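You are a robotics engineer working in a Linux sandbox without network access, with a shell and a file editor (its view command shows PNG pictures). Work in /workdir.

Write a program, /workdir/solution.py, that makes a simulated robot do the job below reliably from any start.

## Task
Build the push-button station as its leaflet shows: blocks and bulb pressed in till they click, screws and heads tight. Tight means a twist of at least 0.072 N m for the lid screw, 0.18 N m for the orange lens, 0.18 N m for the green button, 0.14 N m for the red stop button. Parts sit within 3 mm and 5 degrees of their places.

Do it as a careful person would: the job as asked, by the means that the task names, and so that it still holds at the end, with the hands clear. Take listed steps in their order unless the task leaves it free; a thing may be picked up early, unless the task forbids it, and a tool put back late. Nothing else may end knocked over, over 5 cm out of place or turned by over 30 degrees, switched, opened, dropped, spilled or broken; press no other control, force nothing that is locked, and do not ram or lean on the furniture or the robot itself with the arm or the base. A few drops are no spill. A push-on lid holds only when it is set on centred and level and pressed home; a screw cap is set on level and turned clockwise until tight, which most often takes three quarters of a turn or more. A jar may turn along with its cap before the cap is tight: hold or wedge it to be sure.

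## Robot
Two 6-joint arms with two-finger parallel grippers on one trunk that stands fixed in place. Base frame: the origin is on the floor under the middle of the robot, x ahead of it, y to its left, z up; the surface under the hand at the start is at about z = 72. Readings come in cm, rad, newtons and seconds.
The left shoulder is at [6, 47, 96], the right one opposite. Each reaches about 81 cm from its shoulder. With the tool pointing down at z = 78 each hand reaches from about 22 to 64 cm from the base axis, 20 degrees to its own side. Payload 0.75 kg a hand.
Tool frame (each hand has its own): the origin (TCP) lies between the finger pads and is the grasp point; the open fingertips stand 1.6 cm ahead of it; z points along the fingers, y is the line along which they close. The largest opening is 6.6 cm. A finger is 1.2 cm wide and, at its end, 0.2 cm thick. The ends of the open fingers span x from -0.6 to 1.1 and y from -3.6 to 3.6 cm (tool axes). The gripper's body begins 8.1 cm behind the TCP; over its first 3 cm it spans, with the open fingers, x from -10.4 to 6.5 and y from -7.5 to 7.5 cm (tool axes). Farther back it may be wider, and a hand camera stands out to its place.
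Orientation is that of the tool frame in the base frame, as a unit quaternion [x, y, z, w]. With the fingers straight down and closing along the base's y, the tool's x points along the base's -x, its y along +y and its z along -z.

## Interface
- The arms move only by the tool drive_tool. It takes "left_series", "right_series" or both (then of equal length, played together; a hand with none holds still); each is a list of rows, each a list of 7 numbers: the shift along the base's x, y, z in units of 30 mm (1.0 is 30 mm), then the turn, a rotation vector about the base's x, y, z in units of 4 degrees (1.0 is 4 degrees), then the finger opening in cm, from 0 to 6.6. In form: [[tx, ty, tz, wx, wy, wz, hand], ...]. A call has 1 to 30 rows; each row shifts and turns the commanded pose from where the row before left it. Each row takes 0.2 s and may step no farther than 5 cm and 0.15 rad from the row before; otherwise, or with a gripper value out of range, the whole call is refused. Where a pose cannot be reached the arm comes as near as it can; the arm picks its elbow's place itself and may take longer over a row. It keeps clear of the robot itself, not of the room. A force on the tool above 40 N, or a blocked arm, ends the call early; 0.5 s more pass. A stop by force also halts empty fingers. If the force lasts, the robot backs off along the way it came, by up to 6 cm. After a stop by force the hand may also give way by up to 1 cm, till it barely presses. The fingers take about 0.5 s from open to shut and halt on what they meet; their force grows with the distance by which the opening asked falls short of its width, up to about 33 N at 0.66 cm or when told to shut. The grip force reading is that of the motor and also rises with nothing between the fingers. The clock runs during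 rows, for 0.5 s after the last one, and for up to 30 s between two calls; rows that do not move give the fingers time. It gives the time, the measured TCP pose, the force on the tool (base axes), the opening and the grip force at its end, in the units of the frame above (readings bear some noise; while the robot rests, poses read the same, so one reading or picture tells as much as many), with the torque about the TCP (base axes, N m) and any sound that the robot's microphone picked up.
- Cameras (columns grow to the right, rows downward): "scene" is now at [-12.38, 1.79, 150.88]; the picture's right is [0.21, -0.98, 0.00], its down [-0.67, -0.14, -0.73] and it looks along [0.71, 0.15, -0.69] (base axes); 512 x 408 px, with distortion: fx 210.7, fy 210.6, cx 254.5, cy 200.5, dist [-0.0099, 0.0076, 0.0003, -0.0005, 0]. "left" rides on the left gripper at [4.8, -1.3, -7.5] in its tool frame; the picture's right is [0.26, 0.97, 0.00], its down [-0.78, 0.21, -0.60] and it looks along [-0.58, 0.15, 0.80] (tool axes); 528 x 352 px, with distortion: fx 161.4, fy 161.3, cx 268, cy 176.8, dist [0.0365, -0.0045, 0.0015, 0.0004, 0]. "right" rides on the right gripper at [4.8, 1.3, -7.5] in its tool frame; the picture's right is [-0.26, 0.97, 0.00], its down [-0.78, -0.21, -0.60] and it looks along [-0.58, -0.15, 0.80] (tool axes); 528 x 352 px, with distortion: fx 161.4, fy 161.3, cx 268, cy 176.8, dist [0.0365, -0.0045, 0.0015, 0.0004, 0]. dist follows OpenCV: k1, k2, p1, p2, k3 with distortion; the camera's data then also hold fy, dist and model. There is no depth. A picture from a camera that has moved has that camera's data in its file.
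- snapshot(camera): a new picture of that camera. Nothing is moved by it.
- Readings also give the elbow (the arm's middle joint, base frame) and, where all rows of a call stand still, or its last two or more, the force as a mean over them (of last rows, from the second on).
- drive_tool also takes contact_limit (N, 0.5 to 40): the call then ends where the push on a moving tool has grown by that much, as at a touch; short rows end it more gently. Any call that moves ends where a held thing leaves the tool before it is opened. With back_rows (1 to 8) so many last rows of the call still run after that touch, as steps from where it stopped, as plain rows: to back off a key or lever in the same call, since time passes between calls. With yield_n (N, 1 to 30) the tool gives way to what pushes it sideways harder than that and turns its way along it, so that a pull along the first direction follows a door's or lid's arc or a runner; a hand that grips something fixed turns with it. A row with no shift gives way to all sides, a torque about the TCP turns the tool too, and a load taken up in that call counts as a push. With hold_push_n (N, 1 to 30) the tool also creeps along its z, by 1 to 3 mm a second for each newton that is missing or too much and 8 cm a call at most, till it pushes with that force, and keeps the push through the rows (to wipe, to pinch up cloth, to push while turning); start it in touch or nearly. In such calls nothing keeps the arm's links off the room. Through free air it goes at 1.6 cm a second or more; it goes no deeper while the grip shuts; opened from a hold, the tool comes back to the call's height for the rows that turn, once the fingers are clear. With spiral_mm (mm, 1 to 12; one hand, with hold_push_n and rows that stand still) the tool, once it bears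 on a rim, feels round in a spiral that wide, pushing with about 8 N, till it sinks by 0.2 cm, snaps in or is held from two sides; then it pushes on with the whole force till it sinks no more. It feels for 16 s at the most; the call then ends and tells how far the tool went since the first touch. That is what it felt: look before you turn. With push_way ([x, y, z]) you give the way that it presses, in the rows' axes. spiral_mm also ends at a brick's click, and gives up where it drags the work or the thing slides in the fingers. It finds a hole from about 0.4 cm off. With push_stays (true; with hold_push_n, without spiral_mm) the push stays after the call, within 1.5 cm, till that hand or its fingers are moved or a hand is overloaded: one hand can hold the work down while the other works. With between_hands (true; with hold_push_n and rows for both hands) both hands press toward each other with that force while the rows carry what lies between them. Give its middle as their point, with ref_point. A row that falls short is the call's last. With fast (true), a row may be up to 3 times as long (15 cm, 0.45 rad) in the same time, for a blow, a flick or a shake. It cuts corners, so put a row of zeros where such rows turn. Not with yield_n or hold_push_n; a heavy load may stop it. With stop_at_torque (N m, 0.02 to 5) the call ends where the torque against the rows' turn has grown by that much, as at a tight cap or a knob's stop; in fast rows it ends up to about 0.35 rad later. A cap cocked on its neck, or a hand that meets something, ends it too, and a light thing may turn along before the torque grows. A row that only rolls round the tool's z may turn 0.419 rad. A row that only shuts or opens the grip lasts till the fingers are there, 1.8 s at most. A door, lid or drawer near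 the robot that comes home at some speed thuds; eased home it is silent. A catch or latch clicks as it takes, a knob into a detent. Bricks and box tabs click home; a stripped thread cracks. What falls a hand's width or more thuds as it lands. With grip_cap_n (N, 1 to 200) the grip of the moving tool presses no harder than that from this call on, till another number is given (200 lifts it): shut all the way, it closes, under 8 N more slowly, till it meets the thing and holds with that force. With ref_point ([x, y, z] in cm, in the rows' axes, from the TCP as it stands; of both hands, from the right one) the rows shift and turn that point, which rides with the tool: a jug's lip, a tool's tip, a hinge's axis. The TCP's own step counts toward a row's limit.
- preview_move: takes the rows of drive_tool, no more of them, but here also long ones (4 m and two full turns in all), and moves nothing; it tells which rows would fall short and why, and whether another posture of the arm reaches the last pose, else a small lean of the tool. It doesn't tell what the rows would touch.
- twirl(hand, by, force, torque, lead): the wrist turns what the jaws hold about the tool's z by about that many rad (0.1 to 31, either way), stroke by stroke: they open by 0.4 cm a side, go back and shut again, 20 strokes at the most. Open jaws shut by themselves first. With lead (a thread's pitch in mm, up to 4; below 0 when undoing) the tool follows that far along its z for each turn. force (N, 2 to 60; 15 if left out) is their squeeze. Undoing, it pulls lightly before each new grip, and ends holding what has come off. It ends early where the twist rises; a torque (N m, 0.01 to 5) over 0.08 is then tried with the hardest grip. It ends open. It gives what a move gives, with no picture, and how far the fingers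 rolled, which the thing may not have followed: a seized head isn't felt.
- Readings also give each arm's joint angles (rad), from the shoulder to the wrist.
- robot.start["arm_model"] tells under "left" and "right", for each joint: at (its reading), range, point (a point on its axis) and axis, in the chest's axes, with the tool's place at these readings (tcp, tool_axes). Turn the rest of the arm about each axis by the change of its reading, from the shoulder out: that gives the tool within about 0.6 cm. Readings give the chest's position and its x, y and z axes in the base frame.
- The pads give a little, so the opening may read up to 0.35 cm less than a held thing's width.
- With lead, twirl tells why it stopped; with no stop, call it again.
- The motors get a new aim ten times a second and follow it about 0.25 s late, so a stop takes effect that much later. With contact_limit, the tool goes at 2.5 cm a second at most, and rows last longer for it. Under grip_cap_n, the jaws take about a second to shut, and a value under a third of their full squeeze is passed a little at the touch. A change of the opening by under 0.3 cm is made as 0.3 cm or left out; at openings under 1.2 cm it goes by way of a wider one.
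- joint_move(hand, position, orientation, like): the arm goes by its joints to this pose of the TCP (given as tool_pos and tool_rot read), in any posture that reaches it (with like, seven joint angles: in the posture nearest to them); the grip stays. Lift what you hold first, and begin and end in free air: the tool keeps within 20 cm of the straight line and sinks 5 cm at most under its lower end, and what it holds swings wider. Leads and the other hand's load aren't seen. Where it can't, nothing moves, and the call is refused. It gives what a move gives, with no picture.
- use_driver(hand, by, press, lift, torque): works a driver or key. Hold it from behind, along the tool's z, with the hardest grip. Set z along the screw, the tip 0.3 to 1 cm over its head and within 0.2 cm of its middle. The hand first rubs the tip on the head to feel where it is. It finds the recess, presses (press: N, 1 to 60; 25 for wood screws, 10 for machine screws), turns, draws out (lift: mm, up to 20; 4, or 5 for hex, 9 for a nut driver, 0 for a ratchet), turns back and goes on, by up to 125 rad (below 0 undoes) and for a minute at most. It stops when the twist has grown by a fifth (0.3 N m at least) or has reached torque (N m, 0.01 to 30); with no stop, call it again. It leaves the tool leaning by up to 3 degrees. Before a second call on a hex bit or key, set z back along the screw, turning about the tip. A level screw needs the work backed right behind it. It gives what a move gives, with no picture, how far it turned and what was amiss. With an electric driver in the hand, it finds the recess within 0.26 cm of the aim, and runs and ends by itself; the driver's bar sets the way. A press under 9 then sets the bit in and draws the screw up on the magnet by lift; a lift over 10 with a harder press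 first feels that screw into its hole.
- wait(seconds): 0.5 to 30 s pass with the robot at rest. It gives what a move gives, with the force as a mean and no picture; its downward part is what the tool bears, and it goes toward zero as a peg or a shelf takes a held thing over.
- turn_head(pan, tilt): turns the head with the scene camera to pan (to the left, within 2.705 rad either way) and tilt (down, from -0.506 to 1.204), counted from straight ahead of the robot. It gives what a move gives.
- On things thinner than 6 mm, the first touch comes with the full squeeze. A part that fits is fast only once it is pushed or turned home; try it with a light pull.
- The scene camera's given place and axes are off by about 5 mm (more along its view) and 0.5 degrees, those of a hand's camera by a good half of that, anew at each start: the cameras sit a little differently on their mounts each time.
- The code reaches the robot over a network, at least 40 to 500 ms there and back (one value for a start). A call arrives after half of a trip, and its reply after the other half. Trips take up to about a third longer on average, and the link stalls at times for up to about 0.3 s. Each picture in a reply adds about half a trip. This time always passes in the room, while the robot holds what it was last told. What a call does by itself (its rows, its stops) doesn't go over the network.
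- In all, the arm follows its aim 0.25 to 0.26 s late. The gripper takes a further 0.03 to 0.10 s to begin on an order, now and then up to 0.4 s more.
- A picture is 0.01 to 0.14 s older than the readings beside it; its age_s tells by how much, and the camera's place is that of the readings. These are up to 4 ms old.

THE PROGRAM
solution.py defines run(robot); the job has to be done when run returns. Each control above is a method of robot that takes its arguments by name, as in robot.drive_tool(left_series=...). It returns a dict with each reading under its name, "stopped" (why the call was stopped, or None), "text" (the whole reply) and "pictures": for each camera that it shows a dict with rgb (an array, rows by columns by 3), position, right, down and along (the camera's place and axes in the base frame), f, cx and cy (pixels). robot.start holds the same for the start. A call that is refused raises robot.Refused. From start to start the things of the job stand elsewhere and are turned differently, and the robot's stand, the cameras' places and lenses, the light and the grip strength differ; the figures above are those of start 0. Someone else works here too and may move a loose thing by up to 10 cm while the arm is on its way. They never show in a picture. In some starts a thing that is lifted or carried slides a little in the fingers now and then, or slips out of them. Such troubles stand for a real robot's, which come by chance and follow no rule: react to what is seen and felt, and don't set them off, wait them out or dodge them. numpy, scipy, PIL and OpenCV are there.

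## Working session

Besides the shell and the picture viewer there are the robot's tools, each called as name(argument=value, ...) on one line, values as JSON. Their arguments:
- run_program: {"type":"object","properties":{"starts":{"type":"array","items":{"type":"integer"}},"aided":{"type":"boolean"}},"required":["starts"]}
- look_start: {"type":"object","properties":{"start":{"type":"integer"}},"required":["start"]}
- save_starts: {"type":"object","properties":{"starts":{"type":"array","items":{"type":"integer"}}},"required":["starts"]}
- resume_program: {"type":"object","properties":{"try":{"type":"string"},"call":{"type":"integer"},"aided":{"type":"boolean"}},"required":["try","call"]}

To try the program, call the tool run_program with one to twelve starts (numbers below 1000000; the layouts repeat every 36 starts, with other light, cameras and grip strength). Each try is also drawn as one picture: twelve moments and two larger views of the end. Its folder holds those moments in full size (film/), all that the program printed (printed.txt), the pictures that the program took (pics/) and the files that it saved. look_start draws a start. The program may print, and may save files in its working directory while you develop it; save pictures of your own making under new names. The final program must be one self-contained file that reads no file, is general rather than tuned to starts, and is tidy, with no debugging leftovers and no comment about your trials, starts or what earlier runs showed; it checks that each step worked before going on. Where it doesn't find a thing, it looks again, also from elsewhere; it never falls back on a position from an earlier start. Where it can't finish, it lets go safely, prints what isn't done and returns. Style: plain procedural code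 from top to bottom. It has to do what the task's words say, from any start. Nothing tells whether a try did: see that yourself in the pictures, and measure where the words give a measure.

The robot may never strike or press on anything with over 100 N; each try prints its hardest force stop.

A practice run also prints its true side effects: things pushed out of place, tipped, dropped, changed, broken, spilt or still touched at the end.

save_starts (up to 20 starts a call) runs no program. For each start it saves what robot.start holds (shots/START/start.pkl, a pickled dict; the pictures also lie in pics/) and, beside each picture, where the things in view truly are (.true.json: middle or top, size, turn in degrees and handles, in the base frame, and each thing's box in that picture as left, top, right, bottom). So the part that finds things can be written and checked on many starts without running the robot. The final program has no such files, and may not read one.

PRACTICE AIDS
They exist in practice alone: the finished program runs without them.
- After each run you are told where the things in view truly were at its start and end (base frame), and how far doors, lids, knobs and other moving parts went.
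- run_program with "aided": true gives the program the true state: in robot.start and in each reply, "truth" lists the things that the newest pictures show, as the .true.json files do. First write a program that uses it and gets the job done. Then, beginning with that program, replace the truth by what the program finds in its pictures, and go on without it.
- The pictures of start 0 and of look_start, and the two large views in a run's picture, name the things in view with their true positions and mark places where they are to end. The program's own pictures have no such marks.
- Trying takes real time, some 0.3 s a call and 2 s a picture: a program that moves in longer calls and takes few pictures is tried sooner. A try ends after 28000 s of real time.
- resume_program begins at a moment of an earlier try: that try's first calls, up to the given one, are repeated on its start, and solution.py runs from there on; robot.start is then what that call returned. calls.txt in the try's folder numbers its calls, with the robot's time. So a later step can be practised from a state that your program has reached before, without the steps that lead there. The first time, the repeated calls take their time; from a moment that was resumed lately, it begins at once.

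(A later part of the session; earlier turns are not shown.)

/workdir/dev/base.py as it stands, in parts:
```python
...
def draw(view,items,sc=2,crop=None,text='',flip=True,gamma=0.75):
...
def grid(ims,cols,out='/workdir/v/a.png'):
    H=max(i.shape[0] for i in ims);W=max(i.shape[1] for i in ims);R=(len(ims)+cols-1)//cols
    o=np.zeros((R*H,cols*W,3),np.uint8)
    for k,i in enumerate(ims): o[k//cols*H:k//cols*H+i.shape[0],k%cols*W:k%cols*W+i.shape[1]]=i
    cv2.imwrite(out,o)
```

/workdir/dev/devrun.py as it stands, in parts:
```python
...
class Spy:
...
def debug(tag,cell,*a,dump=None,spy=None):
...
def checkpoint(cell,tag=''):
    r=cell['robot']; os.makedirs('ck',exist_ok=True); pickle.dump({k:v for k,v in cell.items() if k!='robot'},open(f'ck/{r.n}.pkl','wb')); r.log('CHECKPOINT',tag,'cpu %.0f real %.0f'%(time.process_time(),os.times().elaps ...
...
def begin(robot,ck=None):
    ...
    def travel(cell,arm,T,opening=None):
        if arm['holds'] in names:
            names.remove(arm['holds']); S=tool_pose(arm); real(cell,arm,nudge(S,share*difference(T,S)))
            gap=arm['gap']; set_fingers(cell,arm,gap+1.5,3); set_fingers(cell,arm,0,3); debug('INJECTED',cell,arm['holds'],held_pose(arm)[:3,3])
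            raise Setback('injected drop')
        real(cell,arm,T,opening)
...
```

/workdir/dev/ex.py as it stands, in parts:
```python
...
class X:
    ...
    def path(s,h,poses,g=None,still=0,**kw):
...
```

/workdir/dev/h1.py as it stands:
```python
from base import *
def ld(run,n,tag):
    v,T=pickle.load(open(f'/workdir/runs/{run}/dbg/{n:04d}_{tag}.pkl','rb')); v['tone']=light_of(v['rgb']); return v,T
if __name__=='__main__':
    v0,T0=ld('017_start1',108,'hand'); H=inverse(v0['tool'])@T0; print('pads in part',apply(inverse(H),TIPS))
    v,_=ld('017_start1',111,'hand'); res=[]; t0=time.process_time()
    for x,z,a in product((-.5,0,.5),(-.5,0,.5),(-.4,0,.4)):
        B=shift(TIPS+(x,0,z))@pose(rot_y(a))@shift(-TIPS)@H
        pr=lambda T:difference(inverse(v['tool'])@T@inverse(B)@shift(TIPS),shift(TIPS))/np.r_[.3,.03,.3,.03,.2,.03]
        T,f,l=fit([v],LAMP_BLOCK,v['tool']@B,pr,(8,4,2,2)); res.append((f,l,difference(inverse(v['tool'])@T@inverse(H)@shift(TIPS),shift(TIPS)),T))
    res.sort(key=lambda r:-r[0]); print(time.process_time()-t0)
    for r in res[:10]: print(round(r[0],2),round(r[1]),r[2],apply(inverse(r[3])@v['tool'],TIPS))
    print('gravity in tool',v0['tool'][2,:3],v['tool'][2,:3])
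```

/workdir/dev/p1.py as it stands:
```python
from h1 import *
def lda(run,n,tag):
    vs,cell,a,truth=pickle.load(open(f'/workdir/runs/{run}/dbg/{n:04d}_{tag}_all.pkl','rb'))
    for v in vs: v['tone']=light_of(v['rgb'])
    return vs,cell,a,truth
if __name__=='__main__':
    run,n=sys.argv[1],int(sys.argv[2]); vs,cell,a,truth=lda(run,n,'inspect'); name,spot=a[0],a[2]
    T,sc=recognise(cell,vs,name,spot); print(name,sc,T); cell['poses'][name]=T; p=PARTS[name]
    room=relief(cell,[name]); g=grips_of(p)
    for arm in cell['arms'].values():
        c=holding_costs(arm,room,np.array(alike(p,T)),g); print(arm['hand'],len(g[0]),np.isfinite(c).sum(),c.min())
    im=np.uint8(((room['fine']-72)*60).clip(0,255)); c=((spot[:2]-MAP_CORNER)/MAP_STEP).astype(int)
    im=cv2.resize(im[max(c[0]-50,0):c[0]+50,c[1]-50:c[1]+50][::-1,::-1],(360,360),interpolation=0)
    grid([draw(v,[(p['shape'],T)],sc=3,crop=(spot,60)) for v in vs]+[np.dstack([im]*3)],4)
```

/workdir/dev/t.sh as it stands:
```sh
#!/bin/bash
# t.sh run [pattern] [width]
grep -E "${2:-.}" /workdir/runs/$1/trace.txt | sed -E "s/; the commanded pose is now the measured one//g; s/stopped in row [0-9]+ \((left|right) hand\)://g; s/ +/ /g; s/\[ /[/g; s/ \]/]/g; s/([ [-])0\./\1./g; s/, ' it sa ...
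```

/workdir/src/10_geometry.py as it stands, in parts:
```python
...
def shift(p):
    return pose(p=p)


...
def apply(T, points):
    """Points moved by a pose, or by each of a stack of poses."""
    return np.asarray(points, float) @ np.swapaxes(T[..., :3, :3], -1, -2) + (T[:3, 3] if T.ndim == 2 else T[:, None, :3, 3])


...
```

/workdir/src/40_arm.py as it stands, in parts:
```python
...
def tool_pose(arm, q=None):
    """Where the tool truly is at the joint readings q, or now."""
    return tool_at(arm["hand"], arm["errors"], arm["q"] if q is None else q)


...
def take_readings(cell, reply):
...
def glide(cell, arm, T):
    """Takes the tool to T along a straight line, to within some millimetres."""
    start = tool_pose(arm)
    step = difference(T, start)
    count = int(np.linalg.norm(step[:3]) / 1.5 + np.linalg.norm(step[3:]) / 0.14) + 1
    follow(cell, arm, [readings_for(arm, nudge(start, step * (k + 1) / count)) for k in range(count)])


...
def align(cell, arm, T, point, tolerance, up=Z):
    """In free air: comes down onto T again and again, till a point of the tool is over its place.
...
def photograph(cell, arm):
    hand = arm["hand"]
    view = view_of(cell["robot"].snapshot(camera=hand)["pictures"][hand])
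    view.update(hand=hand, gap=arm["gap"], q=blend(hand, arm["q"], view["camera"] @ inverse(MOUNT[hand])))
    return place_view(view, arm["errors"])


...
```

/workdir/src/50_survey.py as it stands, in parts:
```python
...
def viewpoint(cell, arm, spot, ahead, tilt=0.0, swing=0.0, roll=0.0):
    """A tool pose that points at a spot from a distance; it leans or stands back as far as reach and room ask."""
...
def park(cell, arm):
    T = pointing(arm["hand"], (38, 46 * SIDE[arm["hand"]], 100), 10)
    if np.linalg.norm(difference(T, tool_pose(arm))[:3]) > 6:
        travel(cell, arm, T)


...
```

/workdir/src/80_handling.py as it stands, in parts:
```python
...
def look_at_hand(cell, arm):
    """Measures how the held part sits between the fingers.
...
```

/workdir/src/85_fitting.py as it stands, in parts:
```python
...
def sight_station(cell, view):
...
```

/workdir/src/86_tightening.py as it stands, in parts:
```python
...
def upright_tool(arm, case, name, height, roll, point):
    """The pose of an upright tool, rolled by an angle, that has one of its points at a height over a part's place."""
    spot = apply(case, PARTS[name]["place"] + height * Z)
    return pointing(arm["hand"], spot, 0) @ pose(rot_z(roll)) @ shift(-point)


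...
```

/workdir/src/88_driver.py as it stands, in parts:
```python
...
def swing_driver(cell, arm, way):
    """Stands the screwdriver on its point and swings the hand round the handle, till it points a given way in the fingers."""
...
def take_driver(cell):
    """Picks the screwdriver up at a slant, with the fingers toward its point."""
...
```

```bash
cd /workdir/dev && ./t.sh 037_start31 "shot|station|SETB|NOTE" 150 | sed -E 's/np.float64//g; s/ screw//'; cat > w1.py <<'EOF'
from p1 import *
run=sys.argv[1]; ims=[]
for f in sorted(glob.glob(f'/workdir/runs/{run}/dbg/*shot_all.pkl')):
    n=int(f.split('/')[-1][:4]); vs,cell,a,truth=lda(run,n,'shot')
    if not ims: cv2.imwrite('/workdir/v/b.png',np.hstack([draw(v,[],sc=1) for v in vs]))
    spot=apply(cell['poses']['case'],PARTS[a[1]]['place']+4.8*Z)
    ims.append(draw(vs[0],[],sc=5,crop=(spot,(15,22)),text=f'{n} {a[0]}'))
grid(ims[:40],10)
EOF
python w1.py 037_start31
```

```text
[500 838s] station .513 [-.101 .059 -.056 -.005 .005 .007]
[509 855s] shot aligned right [-.05 .042 1.135] [-6.1 -2.9 6.8] [.136 .146 16.922] [(78.0, -73.0)]
[511 856s] shot down right [.052 .134 1.094] [-7.2 -5.1 8.7] [.136 .146 16.922] [(78.0, -73.0)]
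[513 857s] shot pressed right [-.088 .123 .648] [-6.1 -3.4 9.3] [.136 .146 16.922] [(78.0, -73.0)]
[514 858s] the torque grew by the amount asked [' the torque grew by the amount asked']
[515 858s] shot turned right [-.484 .279 .498] [.6 .4 -.4] [.136 .146 16.922] [(78.0, -73.0)]
[519 861s] station .399 [.051 .024 -.074 -. -.002 -.011]
[523 867s] shot aligned right [-.029 .048 1.018] [.5 1.8 .2] [.103 .125 16.919] [(78.0, -73.0)]
[525 868s] shot down right [.029 .104 .857] [.6 .3 .3] [.103 .125 16.919] [(78.0, -73.0)]
[527 869s] shot down right [.022 .079 .668] [.2 .6 .5] [.103 .125 16.919] [(78.0, -73.0)]
[529 870s] shot down right [.077 -.02 .469] [1. .7 1.7] [.103 .125 16.919] [(78.0, -73.0)]
[531 870s] shot down right [.082 -.032 .454] [.6 -.2 2.5] [.103 .125 16.919] [(78.0, -73.0)]
[533 871s] shot down right [.179 -.005 .4] [.4 .2 6.5] [.103 .125 16.919] [(78.0, -72.0)]
[535 873s] shot pressed right [.372 .124 .377] [-.6 -1. 13.] [.103 .125 16.919] [(78.0, -70.0)]
[536 874s] the torque grew by the amount asked [' the torque grew by the amount asked']
[537 874s] shot turned right [.103 .17 .271] [-.1 -.1 4.3] [.103 .125 16.919] [(78.0, -79.0)]
[541 877s] station .383 [-.056 .019 .04 .002 .004 .007]
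[547 887s] shot aligned right [.053 .051 1.019] [-.1 .3 .4] [.002 .395 16.906] [(78.0, -79.0)]
[549 888s] shot down right [.052 .072 .898] [-.3 .7 .1] [.002 .395 16.906] [(78.0, -79.0)]
[551 889s] shot down right [.069 .051 .712] [.6 .5 .1] [.002 .395 16.906] [(78.0, -79.0)]
[553 890s] shot down right [.158 .159 .651] [.1 .3 .3] [.002 .395 16.906] [(78.0, -79.0)]
[555 891s] shot down right [.147 .173 .507] [.3 -.6 2.6] [.002 .395 16.906] [(78.0, -79.0)]
[557 892s] shot down right [.165 .184 .505] [.5 -.7 5.6] [.002 .395 16.906] [(78.0, -79.0)]
[559 893s] shot pressed right [.293 .254 .478] [.9 .9 14.1] [.002 .395 16.906] [(78.0, -79.0)]
[561 898s] shot turned right [-.095 .517 .482] [-.5 -.4 13.1] [.002 .395 16.906] [(78.0, -79.0)]
[567 917s] station .33 [-.054 .007 .008 -.002 .008 -.002]
```

View /workdir/v/a.png

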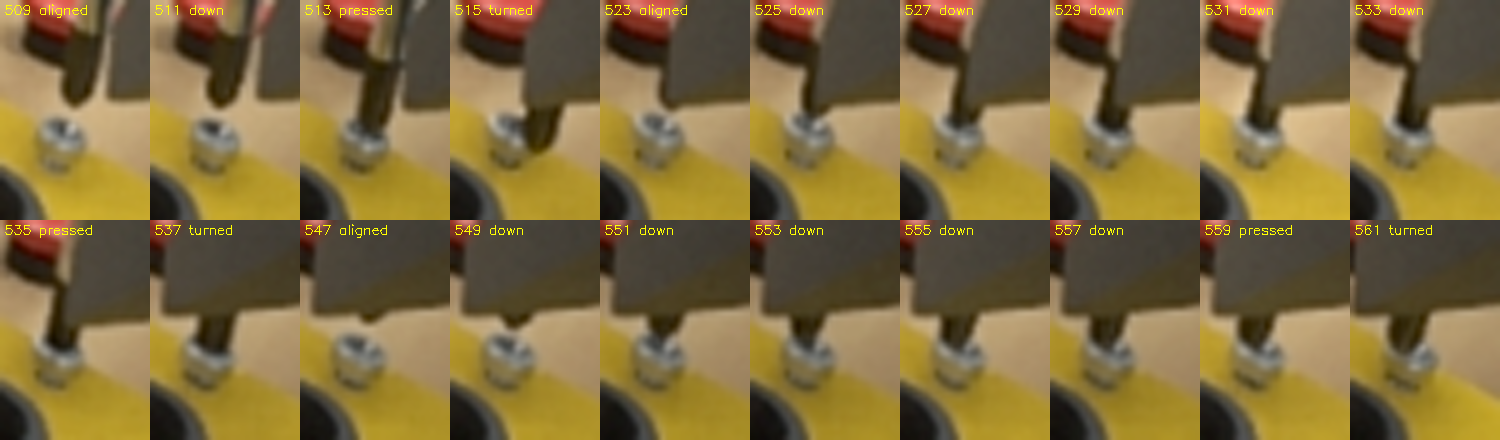

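View /workdir/v/b.png

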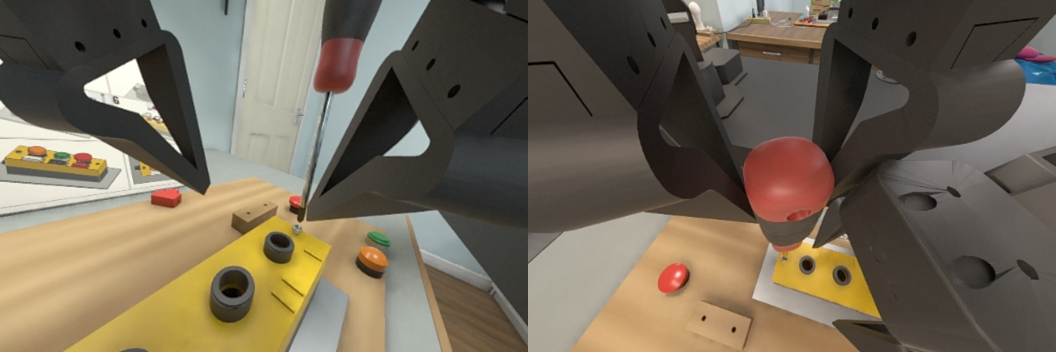

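```bash
cd /workdir && cat > solution.py <<'EOF'
import sys; sys.path.insert(0,'/workdir/dev')
from devrun import *
def yaw(cell,name):
    r=cell['robot']; spot=cell['poses'][name][:3,3]
    return [(t['centre'][2],t['yaw']) for t in r.last['truth'] if np.linalg.norm((t['centre']-spot)[:2])<2.5 and t['name'][-4:]==name[-4:]]
def run(robot):
    cell=begin(robot); r=cell['robot']; left=cell['arms']['left']
    arm=take_driver(cell); swing_driver(cell,arm,Z); checkpoint(cell,'in line')
    for name in SCREWS:
        hold=name,SCREW_LENGTH,0
        def shot(tag,both=False):
            vs=[photograph(cell,left)]; y=yaw(cell,name)
            if both: vs.append(photograph(cell,arm))
            debug('shot',cell,tag,name,apply(tool_pose(arm),point)-apply(T,point),arm['force'],point,y,dump=vs)
        park(cell,left)
        travel(cell,arm,shift(4*Z)@upright_tool(arm,cell['poses']['case'],*hold,arm['in hand'][:3,3]))
        spot=apply(cell['poses']['case'],PARTS[name]['place']+(SCREW_LENGTH+2)*Z)
        travel(cell,left,viewpoint(cell,left,spot,14,62),6.6)
        for k in range(4):
            travel(cell,arm,shift(4*Z)@upright_tool(arm,cell['poses']['case'],*hold,arm['in hand'][:3,3]))
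            view,held=look_at_hand(cell,arm); point=arm['in hand'][:3,3]
            T=upright_tool(arm,sight_station(cell,view),*hold,point)
            align(cell,arm,shift(0.9*Z)@T,point,0.05); shot('aligned',True)
            rep=r.use_driver(hand='right',by=8,press=10,lift=4,torque=0.13); take_readings(cell,rep); arm['aim']=arm['q'].copy(); arm['synced']=False
            shot('used')
            glide(cell,arm,shift(4*Z)@tool_pose(arm))
    park(cell,left); checkpoint(cell,'end')
EOF
```

```text
(no output)
```

resume_program(try="036_start31", call=462, aided=true)

```text
start 31: the program crashed; ended at 939 s after 73 calls; force stops 0; side effects: pb driver is still touched; picture: runs/038_start31/film.png
truly, at the start (base frame, cm): station lid middle [29.1, -0.3, 74.8], turned -82.0 degrees; white legend plate middle [42.3, 33.8, 73.0], turned 140.0 degrees; black legend plate middle [42.6, 19.0, 73.3], turned -90.0 degrees; red legend plate middle [42.6, 25.5, 73.3], turned -90.0 degrees; white lamp block middle [28.8, 18.3, 73.8], turned 8.0 degrees; green switch block middle [58.7, 24.1, 73.6], turned 9.0 degrees; red switch block middle [55.5, -16.6, 73.8], turned 113.0 degrees; pilot bulb middle [38.7, 11.1, 73.5], turned -32.0 degrees; lid screw middle [42.3, -21.8, 74.9], turned -90.0 degrees; lid screw middle [42.3, -26.2, 74.9], turned -90.0 degrees; orange lens middle [26.6, -28.0, 74.2], turned -22.0 degrees; green button middle [26.1, -34.8, 73.8], turned 169.0 degrees; red stop button middle [25.9, -22.5, 74.3], turned -75.0 degrees; station case middle [45.3, -5.0, 74.8], turned -90.0 degrees; button kit board middle [41.3, -5.0, 73.6], turned -90.0 degrees; red screwdriver middle [50.3, -29.5, 74.4], turned 90.0 degrees
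truly, at the end (base frame, cm): station lid middle [33.3, -9.6, 78.3], turned -90.0 degrees; white legend plate middle [42.3, 33.9, 73.0], turned 140.0 degrees; black legend plate middle [42.6, 19.0, 73.3], turned -90.0 degrees; red legend plate middle [42.6, 25.5, 73.3], turned -90.0 degrees; white lamp block middle [28.8, 18.3, 73.8], turned 10.0 degrees; red switch block middle [55.5, -16.6, 73.8], turned 148.0 degrees; pilot bulb middle [38.7, 11.1, 73.5], turned -32.0 degrees; lid screw middle [33.3, -17.4, 78.0], turned 179.0 degrees; lid screw middle [33.3, -1.8, 78.0], turned -57.0 degrees; orange lens middle [26.6, -28.0, 74.2], turned -22.0 degrees; green button middle [26.1, -34.8, 73.8], turned 169.0 degrees; red stop button middle [39.4, -33.5, 74.3], turned -106.0 degrees; red screwdriver middle [34.5, -18.4, 91.9], turned -128.0 degrees; station case middle [33.3, -9.6, 74.8], turned -90.0 degrees; button kit board middle [41.3, -5.0, 73.6], turned -90.0 degrees; button station leaflet middle [72.2, -7.2, 85.3], turned -94.0 degrees
Traceback (most recent call last):
  File "solution.py", line 23, in run
    align(cell,arm,shift(0.9*Z)@T,point,0.05); shot('aligned',True)
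    ~~~~~^^^^^^^^^^^^^^^^^^^^^^^^^^^^^^^^^^^^
  File "/workdir/src/40_arm.py", line 163, in align
    send(cell, arm, [joints_for(hand, shift(way) @ command) for way in ways])
    ~~~~^^^^^^^^^^^^^^^^^^^^^^^^^^^^^^^^^^^^^^^^^^^^^^^^^^^^^^^^^^^^^^^^^^^^^
  File "/workdir/src/40_arm.py", line 115, in send
    raise Setback(f"the {arm['hand']} arm stopped: {stop}")
base.Setback: the right arm stopped: stopped in row 4 (right hand): the arm was blocked (hand on the other arm); the commanded pose is now the measured one
```

```bash
cd /workdir/dev && ./t.sh 038_start31 "shot|station|SETB|NOTE" 190 | sed -E 's/np.float64//g; s/ screw//'; python w1.py 038_start31
```

```text
[501 836s] station .772 [.048 -.026 .037 -.001 -.002 .001]
[513 859s] shot aligned right [.236 -.157 1.021] [2.8 -5.8 4.7] [.056 -.012 16.852] [(78.0, -73.0)]
[514 883s] NOTE use_driver the bit has slid off the head ['turned: .0', 'stopped: the bit has slid off the head']
[515 883s] shot used right [3.307 -.064 -1.511] [.2 1. -1.4] [.056 -.012 16.852] [(78.0, -73.0)]
[519 886s] station .81 [.032 .044 .041 -.001 -.005 -.01]
[523 891s] shot aligned right [.034 -.035 .751] [1.2 -.1 .6] [.028 .096 16.876] [(78.0, -73.0)]
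[524 920s] NOTE use_driver the bit has slid off the head ['turned: 1.92', 'stopped: the bit has slid off the head']
[525 920s] shot used right [-3.732 -1.982 -1.269] [-.1 .1 -1.2] [.028 .096 16.876] [(78.0, 179.0)]
[529 926s] station .801 [-.003 -.032 .085 -.001 -.007 .001]
[535 939s] the arm was blocked (hand on the other arm) ['stops so far: 1', ' the arm was blocked (hand on the other arm)']
```

View /workdir/v/a.png

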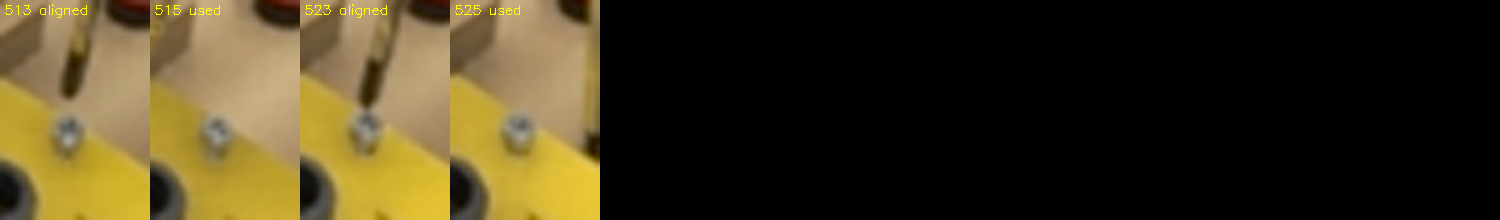

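```bash
cd /workdir; ls; wc -l src/*; cat src/88_driver*
```

```text
dev
pics
runs
shots
solution.py
src
src_old
start0
v
     9 src/00_head.py
   115 src/10_geometry.py
    86 src/20_shapes.py
    89 src/25_kit.py
    71 src/27_parts.py
   166 src/30_vision.py
   209 src/40_arm.py
    77 src/45_room.py
   220 src/50_survey.py
   294 src/60_finding.py
   105 src/70_planning.py
   160 src/80_handling.py
   169 src/85_fitting.py
    45 src/86_tightening.py
    87 src/87_station.py
   124 src/88_driver.py
    73 src/90_run.py
  2099 total
# ---------------------------------------------------------------- the screwdriver

def pivot(turn):
    """A turn about the spot between the pads, in the tool's frame."""
    return pose(rot(turn), PADS) @ shift(-PADS)


def turn_between(a, b):
    """The least turn that takes one direction to another."""
    return unit(np.cross(a, b) + 1e-9 * Y) * acos(np.clip(unit(a) @ unit(b), -1, 1))


def swing_driver(cell, arm, way):
    """Stands the screwdriver on its point and swings the hand round the handle, till it points a given way in the fingers."""
    for count in range(6):
        point = arm["in hand"][:3, 3]
        turn = turn_between(way, point)
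        debug("slant", cell, turn, arm["in hand"][:3, 2], point, arm["gap"])
        if np.linalg.norm(turn) < (0.06 if count == 0 else 0.008 * count + 0.015):
            return
        swings = np.array([pivot(part) for part in np.linspace(0, turn + 0.03 * unit(turn), int(np.linalg.norm(turn) / 0.05) + 4)])
        arcs = np.array([standing(*spot, yaw) @ inverse(arm["in hand"]) @ swings
                         for spot in free_spots(cell, relief(cell), 2) for yaw in np.radians(range(0, 360, 15))])
        start = arcs[posture_cost(readings_for(arm, arcs)).sum(1).argmin(), 0]
        travel(cell, arm, shift(4 * Z) @ start)
        align(cell, arm, shift(Z) @ start, point, 0.3)
        lower(cell, arm, point, apply(start, point) - Z)
        start = tool_pose(arm)
        drive(cell, arm, [arm["aim"]] * 2, grip_cap_n=12)
        follow(cell, arm, readings_for(arm, start @ swings), push=-8 * Z)
        drive(cell, arm, [arm["aim"]] * 2, grip_cap_n=200)
        debug("swung", cell, arm["force"], difference(tool_pose(arm), start @ swings[-1]))
        swung = turn_between(point, apply(inverse(tool_pose(arm)) @ start, point))
        arm["as gripped"] = arm["in hand"] = pivot(swung) @ arm["in hand"]
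        lift(cell, arm, 4)
        look_at_hand(cell, arm)
    raise Setback("the screwdriver did not turn in the fingers")


def take_driver(cell):
    """Picks the screwdriver up at a slant, with the fingers toward its point."""
    name, grips, arm = "screwdriver", grips_of(DRIVER), cell["arms"]["right"]
    if "driver's rest" in cell:
        put_driver_back(cell)
    else:
        locate(cell, name)
    poses = np.array(alike(DRIVER, cell["poses"][name]))
    slants = np.array([turn_between(Z, inverse(G)[:3, 3])[1] for G in grips[0]])
    costs = holding_costs(arm, relief(cell, [name]), poses, grips) + np.where(slants > 0, slants, np.inf)
    if not np.isfinite(costs.min()):
        raise Setback("the screwdriver is out of reach")
    start, best = np.unravel_index(costs.argmin(), costs.shape)
    debug("drivergrip", cell, costs.min(), slants[best])
    cell.setdefault("driver's rest", (poses[start], inverse(grips[0][best])[:3, 3]))
    pick(cell, name, {"arm": arm, "from": poses[start], "grip": grips[0][best], "width": grips[1][best]})
    return arm


def press_straight(cell, arm, point, floor, force):
    """Presses a point of the tool straight down with a force. Returns whether it has stayed above the floor's height."""
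    for _ in range(4):
        if apply(tool_pose(arm), point)[2] > floor:
            send(cell, arm, [arm["aim"] + bearing(arm, (0.7 * (arm["force"] - force * Z)).clip(-5, 5))] * 3)
    return apply(tool_pose(arm), point)[2] > floor


def twist_screw(cell, arm, name, steps, torque, press):
    """Sets the screwdriver on a screw, presses and turns it. Returns as turn_wrist."""
    swing_driver(cell, arm, Z)
    hold = name, SCREW_LENGTH, -sum(steps) / 2
    for offset in FEELING[1:6]:
        travel(cell, arm, shift(4 * Z) @ upright_tool(arm, cell["poses"]["case"], *hold, arm["in hand"][:3, 3]))
        view, held = look_at_hand(cell, arm)
        point = arm["in hand"][:3, 3]
        if not held or point[2] < 15:
            raise Setback("the screwdriver has slid in the fingers")
        T = shift((*2 * offset, 0)) @ upright_tool(arm, sight_station(cell, view), *hold, point)
        align(cell, arm, shift(1.1 * Z) @ T, point, 0.06)
        lower(cell, arm, point, apply(T, point) - 0.6 * Z, give=0.22, gently=True)
        debug("seton", cell, apply(tool_pose(arm), point) - apply(T, point), arm["force"], point)
        if press_straight(cell, arm, point, apply(T, point)[2] - 0.33, press):
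            debug("pressed", cell, apply(tool_pose(arm), point) - apply(T, point), arm["force"])
            turned = turn_wrist(cell, arm, steps, torque, point)
            debug("turned", cell, name, torque, turned, arm["moment"][2], arm["force"], apply(tool_pose(arm), point) - apply(T, point), spy=arm)
            glide(cell, arm, shift(4 * Z) @ tool_pose(arm))
            return turned
        lift(cell, arm, 4)
    raise Setback(f"the screwdriver did not find the {name}")


def drive_screw(cell, arm, name):
    """Runs a screw down and then twists it well past what is asked, till a new stroke meets that twist at once."""
    for _ in range(16):
        if twist_screw(cell, arm, name, [0.14] * 40, 1.4 * SCREW_TWIST, 10) < np.inf:
            if twist_screw(cell, arm, name, [0.08] * 30, 1.8 * SCREW_TWIST, 13) < np.inf:
                return
    raise Setback(f"the {name} did not get tight")


def lay_driver_down(cell, arm):
    rest, way = cell["driver's rest"]
    swing_driver(cell, arm, way)
    put_down(cell, arm, rest)


def drive_screws(cell):
    arm = take_driver(cell)
    for name in SCREWS:
        drive_screw(cell, arm, name)
    lay_driver_down(cell, arm)
    for name in SCREWS:
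        if not sits_well(cell, arm, name, cell["fitted"][name], 0.05):
            raise Setback(f"the {name} is not screwed right down")


def put_driver_back(cell):
    """Sees to it that the screwdriver lies as it lay."""
    name, rest = "screwdriver", cell["driver's rest"][0]
    for _ in range(3):
        locate(cell, name)
        if np.linalg.norm(middle_of(cell, name) - apply(rest, DRIVER["middle"])) < 3 and cell["poses"][name][:3, 2] @ rest[:3, 2] > 0.95:
            return
        put_down(cell, *fetch(cell, name, [rest]))
    raise Setback("the screwdriver did not stay in its place")
```

```bash
cd /workdir; cat src/00_head* src/40_arm*
```

```text
"""Builds the push-button station: blocks, bulb, lid, screws, legend plates and heads, in the leaflet's order."""

from itertools import product
from math import acos, atan2, cos, hypot, pi, radians, sin

import cv2
import numpy as np
from scipy.spatial import ConvexHull
from scipy.spatial.transform import Rotation
# ---------------------------------------------------------------- the arms: readings, errors and fine motion
# An arm's "errors" are the shift (3) and tilt (2) of its base, its joint offsets (6) and its camera's offset (6).

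ERROR_SPREAD = np.r_[0.5, 0.5, 0.4, np.radians([0.5, 0.5, 0.8, 0.7, 0.7, 3, 3, 3]), 0.3, 0.3, 0.5, np.radians([0.3] * 3)]
FRICTION = np.array([5.2, 12, 7, 2, 3, 5]) / 1000
SAG = np.array([0, 0.40, 0.52, 0.8, 1.0, 0]) / 1000
STIFFNESS = np.array([43, 250, 227, 78, 60, 10.4])


class Setback(Exception):
    """A step did not work and has to be begun again."""


def new_arm(hand):
    return {"hand": hand, "errors": np.zeros(17), "play": np.zeros(6), "opening": 6.6, "aim": None, "synced": False,
            "holds": None, "in hand": None, "as gripped": None}


def base_of(hand, errors):
    return shift(shoulder(hand) + errors[:3]) @ pose(rot([*errors[3:5], 0])) @ shift(-shoulder(hand))


def tool_at(hand, errors, q):
    return base_of(hand, errors) @ forward(hand, q + errors[5:11])


def camera_at(hand, errors, q):
    return tool_at(hand, errors, q) @ nudge(MOUNT[hand], errors[11:17])


def tool_pose(arm, q=None):
    """Where the tool truly is at the joint readings q, or now."""
    return tool_at(arm["hand"], arm["errors"], arm["q"] if q is None else q)


def readings_for(arm, T):
    """The joint readings at which the tool truly is at T."""
    return joints_for(arm["hand"], inverse(base_of(arm["hand"], arm["errors"])) @ T) - arm["errors"][5:11]


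def blend(hand, angles, T):
    """Joint angles from two noisy readings of them: the angles themselves and a tool pose."""
    trust = 1 / np.r_[[0.012] * 3, [0.0008] * 3]
    rows = np.vstack([jacobian(hand, angles) * trust[:, None], np.eye(6) / 0.0005])
    return angles + np.linalg.lstsq(rows, np.r_[difference(T, forward(hand, angles)) * trust, np.zeros(6)], rcond=None)[0]


def take_readings(cell, reply):
    for hand, arm in cell["arms"].items():
        T = pose(Rotation.from_quat(reply[hand + "_tool_rot"]).as_matrix(), reply[hand + "_tool_pos"])
        arm["q"] = blend(hand, np.array(reply[hand + "_joint angles"])[[0, 1, 3, 4, 5, 6]], T)
        arm["gap"] = reply[hand + "_finger_gap"]
        arm["force"] = np.array(reply.get(hand + "_mean force", reply[hand + "_wrist_force"]), float)
        arm["moment"] = np.array(reply[hand + "_moment"], float)
    cell["clicks"] += sum("snap" in line or "click" in line for line in reply["text"].split("\n") if line.startswith("heard"))


def rows_between(hand, start, end):
    """Rows that follow the straight line between two sets of joint angles."""
    roll_only = np.abs(end - start)[:5].max() < 1e-6
    count = 1
    while True:
        poses = [forward(hand, start + (end - start) * k / count) for k in range(count + 1)]
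        steps = np.array([difference(b, a) for a, b in zip(poses, poses[1:])])
        excess = max(np.linalg.norm(steps[:, :3], axis=1).max() / 4.0,
                     np.linalg.norm(steps[:, 3:], axis=1).max() / (0.4 if roll_only else 0.145))
        if excess <= 1:
            return np.c_[steps[:, :3] / 3, np.degrees(steps[:, 3:]) / 4].tolist()
        count = max(count + 1, int(count * excess))


def drive(cell, arm, aims, opening=None, **limits):
    """Sends the motors through the joint aims. Returns why the arm stopped early, or None."""
    hand, rows = arm["hand"], []
    if opening is not None:
        arm["opening"] = float(np.clip(opening, 0, 6.6))
    for aim in aims:
        rows += [row + [arm["opening"]] for row in rows_between(hand, arm["aim"], aim)]
        arm["aim"] = aim
    for first in range(0, len(rows), 30):
        reply = cell["robot"].drive_tool(**{hand + "_series": rows[first:first + 30]}, **limits)
        take_readings(cell, reply)
        stop = reply["stopped"] or ("out of reach" if "out of reach" in reply["text"] else None)
        if stop:
            arm["aim"], arm["synced"] = arm["q"].copy(), False
            return stop
    return None


def sag(hand, q):
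    """What has to be added to joint aims to bear the arm's own weight."""
    T, axes, points = arm_chain(hand, q)
    return SAG * (axes * np.cross(apply(T, (0.6, 0, -10.5)) - points, Z)).sum(1)


def synchronise(cell, arm):
    """In free air: gives the motors an aim that is known exactly, where the arm is. A straight wrist is bent."""
    aim = arm["q"] + sag(arm["hand"], arm["q"])
    if aim[4] < 0.12:
        aim = np.r_[aim[:3] - 0.15 * Y, 0, 0.4, 0]
    T = forward(arm["hand"], aim)
    try:
        reply = cell["robot"].joint_move(hand=arm["hand"], position=T[:3, 3].tolist(), like=np.insert(aim, 2, 0).tolist(),
                                         orientation=Rotation.from_matrix(T[:3, :3]).as_quat().tolist())
    except cell["robot"].Refused:
        arm["aim"] = arm["q"].copy() if arm["aim"] is None else arm["aim"]
        return
    take_readings(cell, reply)
    arm["aim"], arm["synced"] = aim, not reply["stopped"]


def send(cell, arm, aims, opening=None):
    stop = drive(cell, arm, aims, opening)
    if stop:
        raise Setback(f"the {arm['hand']} arm stopped: {stop}")


def aims_along(arm, path, push):
    """The joint aims that take an arm through a path of joint readings, against its weight and its friction, as it pushes."""
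    aims = []
    for before, q in zip([arm["q"], *path], path):
        arm["play"] = np.clip(arm["play"] + (q - before) / FRICTION, -1, 1)
        aims.append(q + sag(arm["hand"], q) + FRICTION * arm["play"] + bearing(arm, push, q))
    return aims


def follow(cell, arm, path, opening=None, push=np.zeros(3)):
    send(cell, arm, aims_along(arm, path, push), opening)


def glide(cell, arm, T):
    """Takes the tool to T along a straight line, to within some millimetres."""
    start = tool_pose(arm)
    step = difference(T, start)
    count = int(np.linalg.norm(step[:3]) / 1.5 + np.linalg.norm(step[3:]) / 0.14) + 1
    follow(cell, arm, [readings_for(arm, nudge(start, step * (k + 1) / count)) for k in range(count)])


def shift_command(cell, arm, ways, opening=None):
    """Shifts the commanded pose by each of the ways, all counted from where it is now."""
    command = forward(arm["hand"], arm["aim"])
    send(cell, arm, [joints_for(arm["hand"], shift(way) @ command) for way in ways], opening)


def set_fingers(cell, arm, opening, rows=2):
    send(cell, arm, [arm["aim"]] * rows, opening)


def align(cell, arm, T, point, tolerance, up=Z):
    """In free air: comes down onto T again and again, till a point of the tool is over its place.

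    Friction and the coarse steps of the motors spoil small corrections. So each try comes the same way,
    from above and from one side, with the same commanded orientation. Returns by how much the point is off.
    """
    hand, q = arm["hand"], readings_for(arm, T)
    aside = unit(np.cross(Z, T[:3, 3] - shoulder(hand)))
    rates = np.linalg.solve(jacobian(hand, q), np.c_[np.r_[-up, 0, 0, 0], np.r_[-aside, 0, 0, 0]])
    side = 1 if rates[0, 0] * rates[0, 1] >= 0 else -1
    play = (rates @ (1.5, 0.7 * side) / FRICTION).clip(-1, 1)
    command = forward(hand, q + sag(hand, q) + FRICTION * play)
    ways = [2.0 * up, 2.2 * up + 0.8 * side * aside, 2.2 * up + 0.8 * side * aside] + [k * up for k in (2.0, 1.2, 0.7, 0.3, 0)]
    for tries in range(10):
        send(cell, arm, [joints_for(hand, shift(way) @ command) for way in ways])
        arm["play"] = play
        miss = apply(tool_pose(arm), point) - apply(T, point)
        if np.linalg.norm(miss - (miss @ up) * up) < tolerance * (1 + tries / 8) and -0.15 < miss @ up < 0.3:
            break
        command = shift(-miss * max(1 - 0.2 * tries, 0.5)) @ command
    return miss


def bears(arm):
    return arm["force"][2] > 4


def lower(cell, arm, point, goal, up=Z, give=0.45, gently=False):
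    """Comes down till a point of the tool is level with the goal, or till it bears on something.

    Returns how high above the goal it has stayed.
    """
    height, lost = (apply(tool_pose(arm), point) - goal) @ up, 0
    for _ in range(25):
        if height < 0.06 or lost > give or (gently and bears(arm)):
            break
        step = np.clip(0.7 * height, 0.14, 0.2 if gently else 0.25 if lost > 0.15 else 0.45)
        shift_command(cell, arm, [-step * up])
        before, height = height, (apply(tool_pose(arm), point) - goal) @ up
        lost = max(0, lost + step - 1.3 * (before - height))
    return height


def bearing(arm, force, q=None):
    """What has to be added to the joint aims for the tool to exert a force (N), at the joint readings q or now."""
    return jacobian(arm["hand"], arm["q"] if q is None else q)[:3].T @ force / 100 / STIFFNESS


def photograph(cell, arm):
    hand = arm["hand"]
    view = view_of(cell["robot"].snapshot(camera=hand)["pictures"][hand])
    view.update(hand=hand, gap=arm["gap"], q=blend(hand, arm["q"], view["camera"] @ inverse(MOUNT[hand])))
    return place_view(view, arm["errors"])


def place_view(view, errors):
    """Puts a hand's picture, and the fingers in it, where they truly were."""
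    view["tool"] = tool_at(view["hand"], errors, view["q"])
    view["camera"] = camera_at(view["hand"], errors, view["q"])
    view["solids"] = moved(join(fingers(view["gap"]), RAIL), view["tool"])["solids"]
    return view
```

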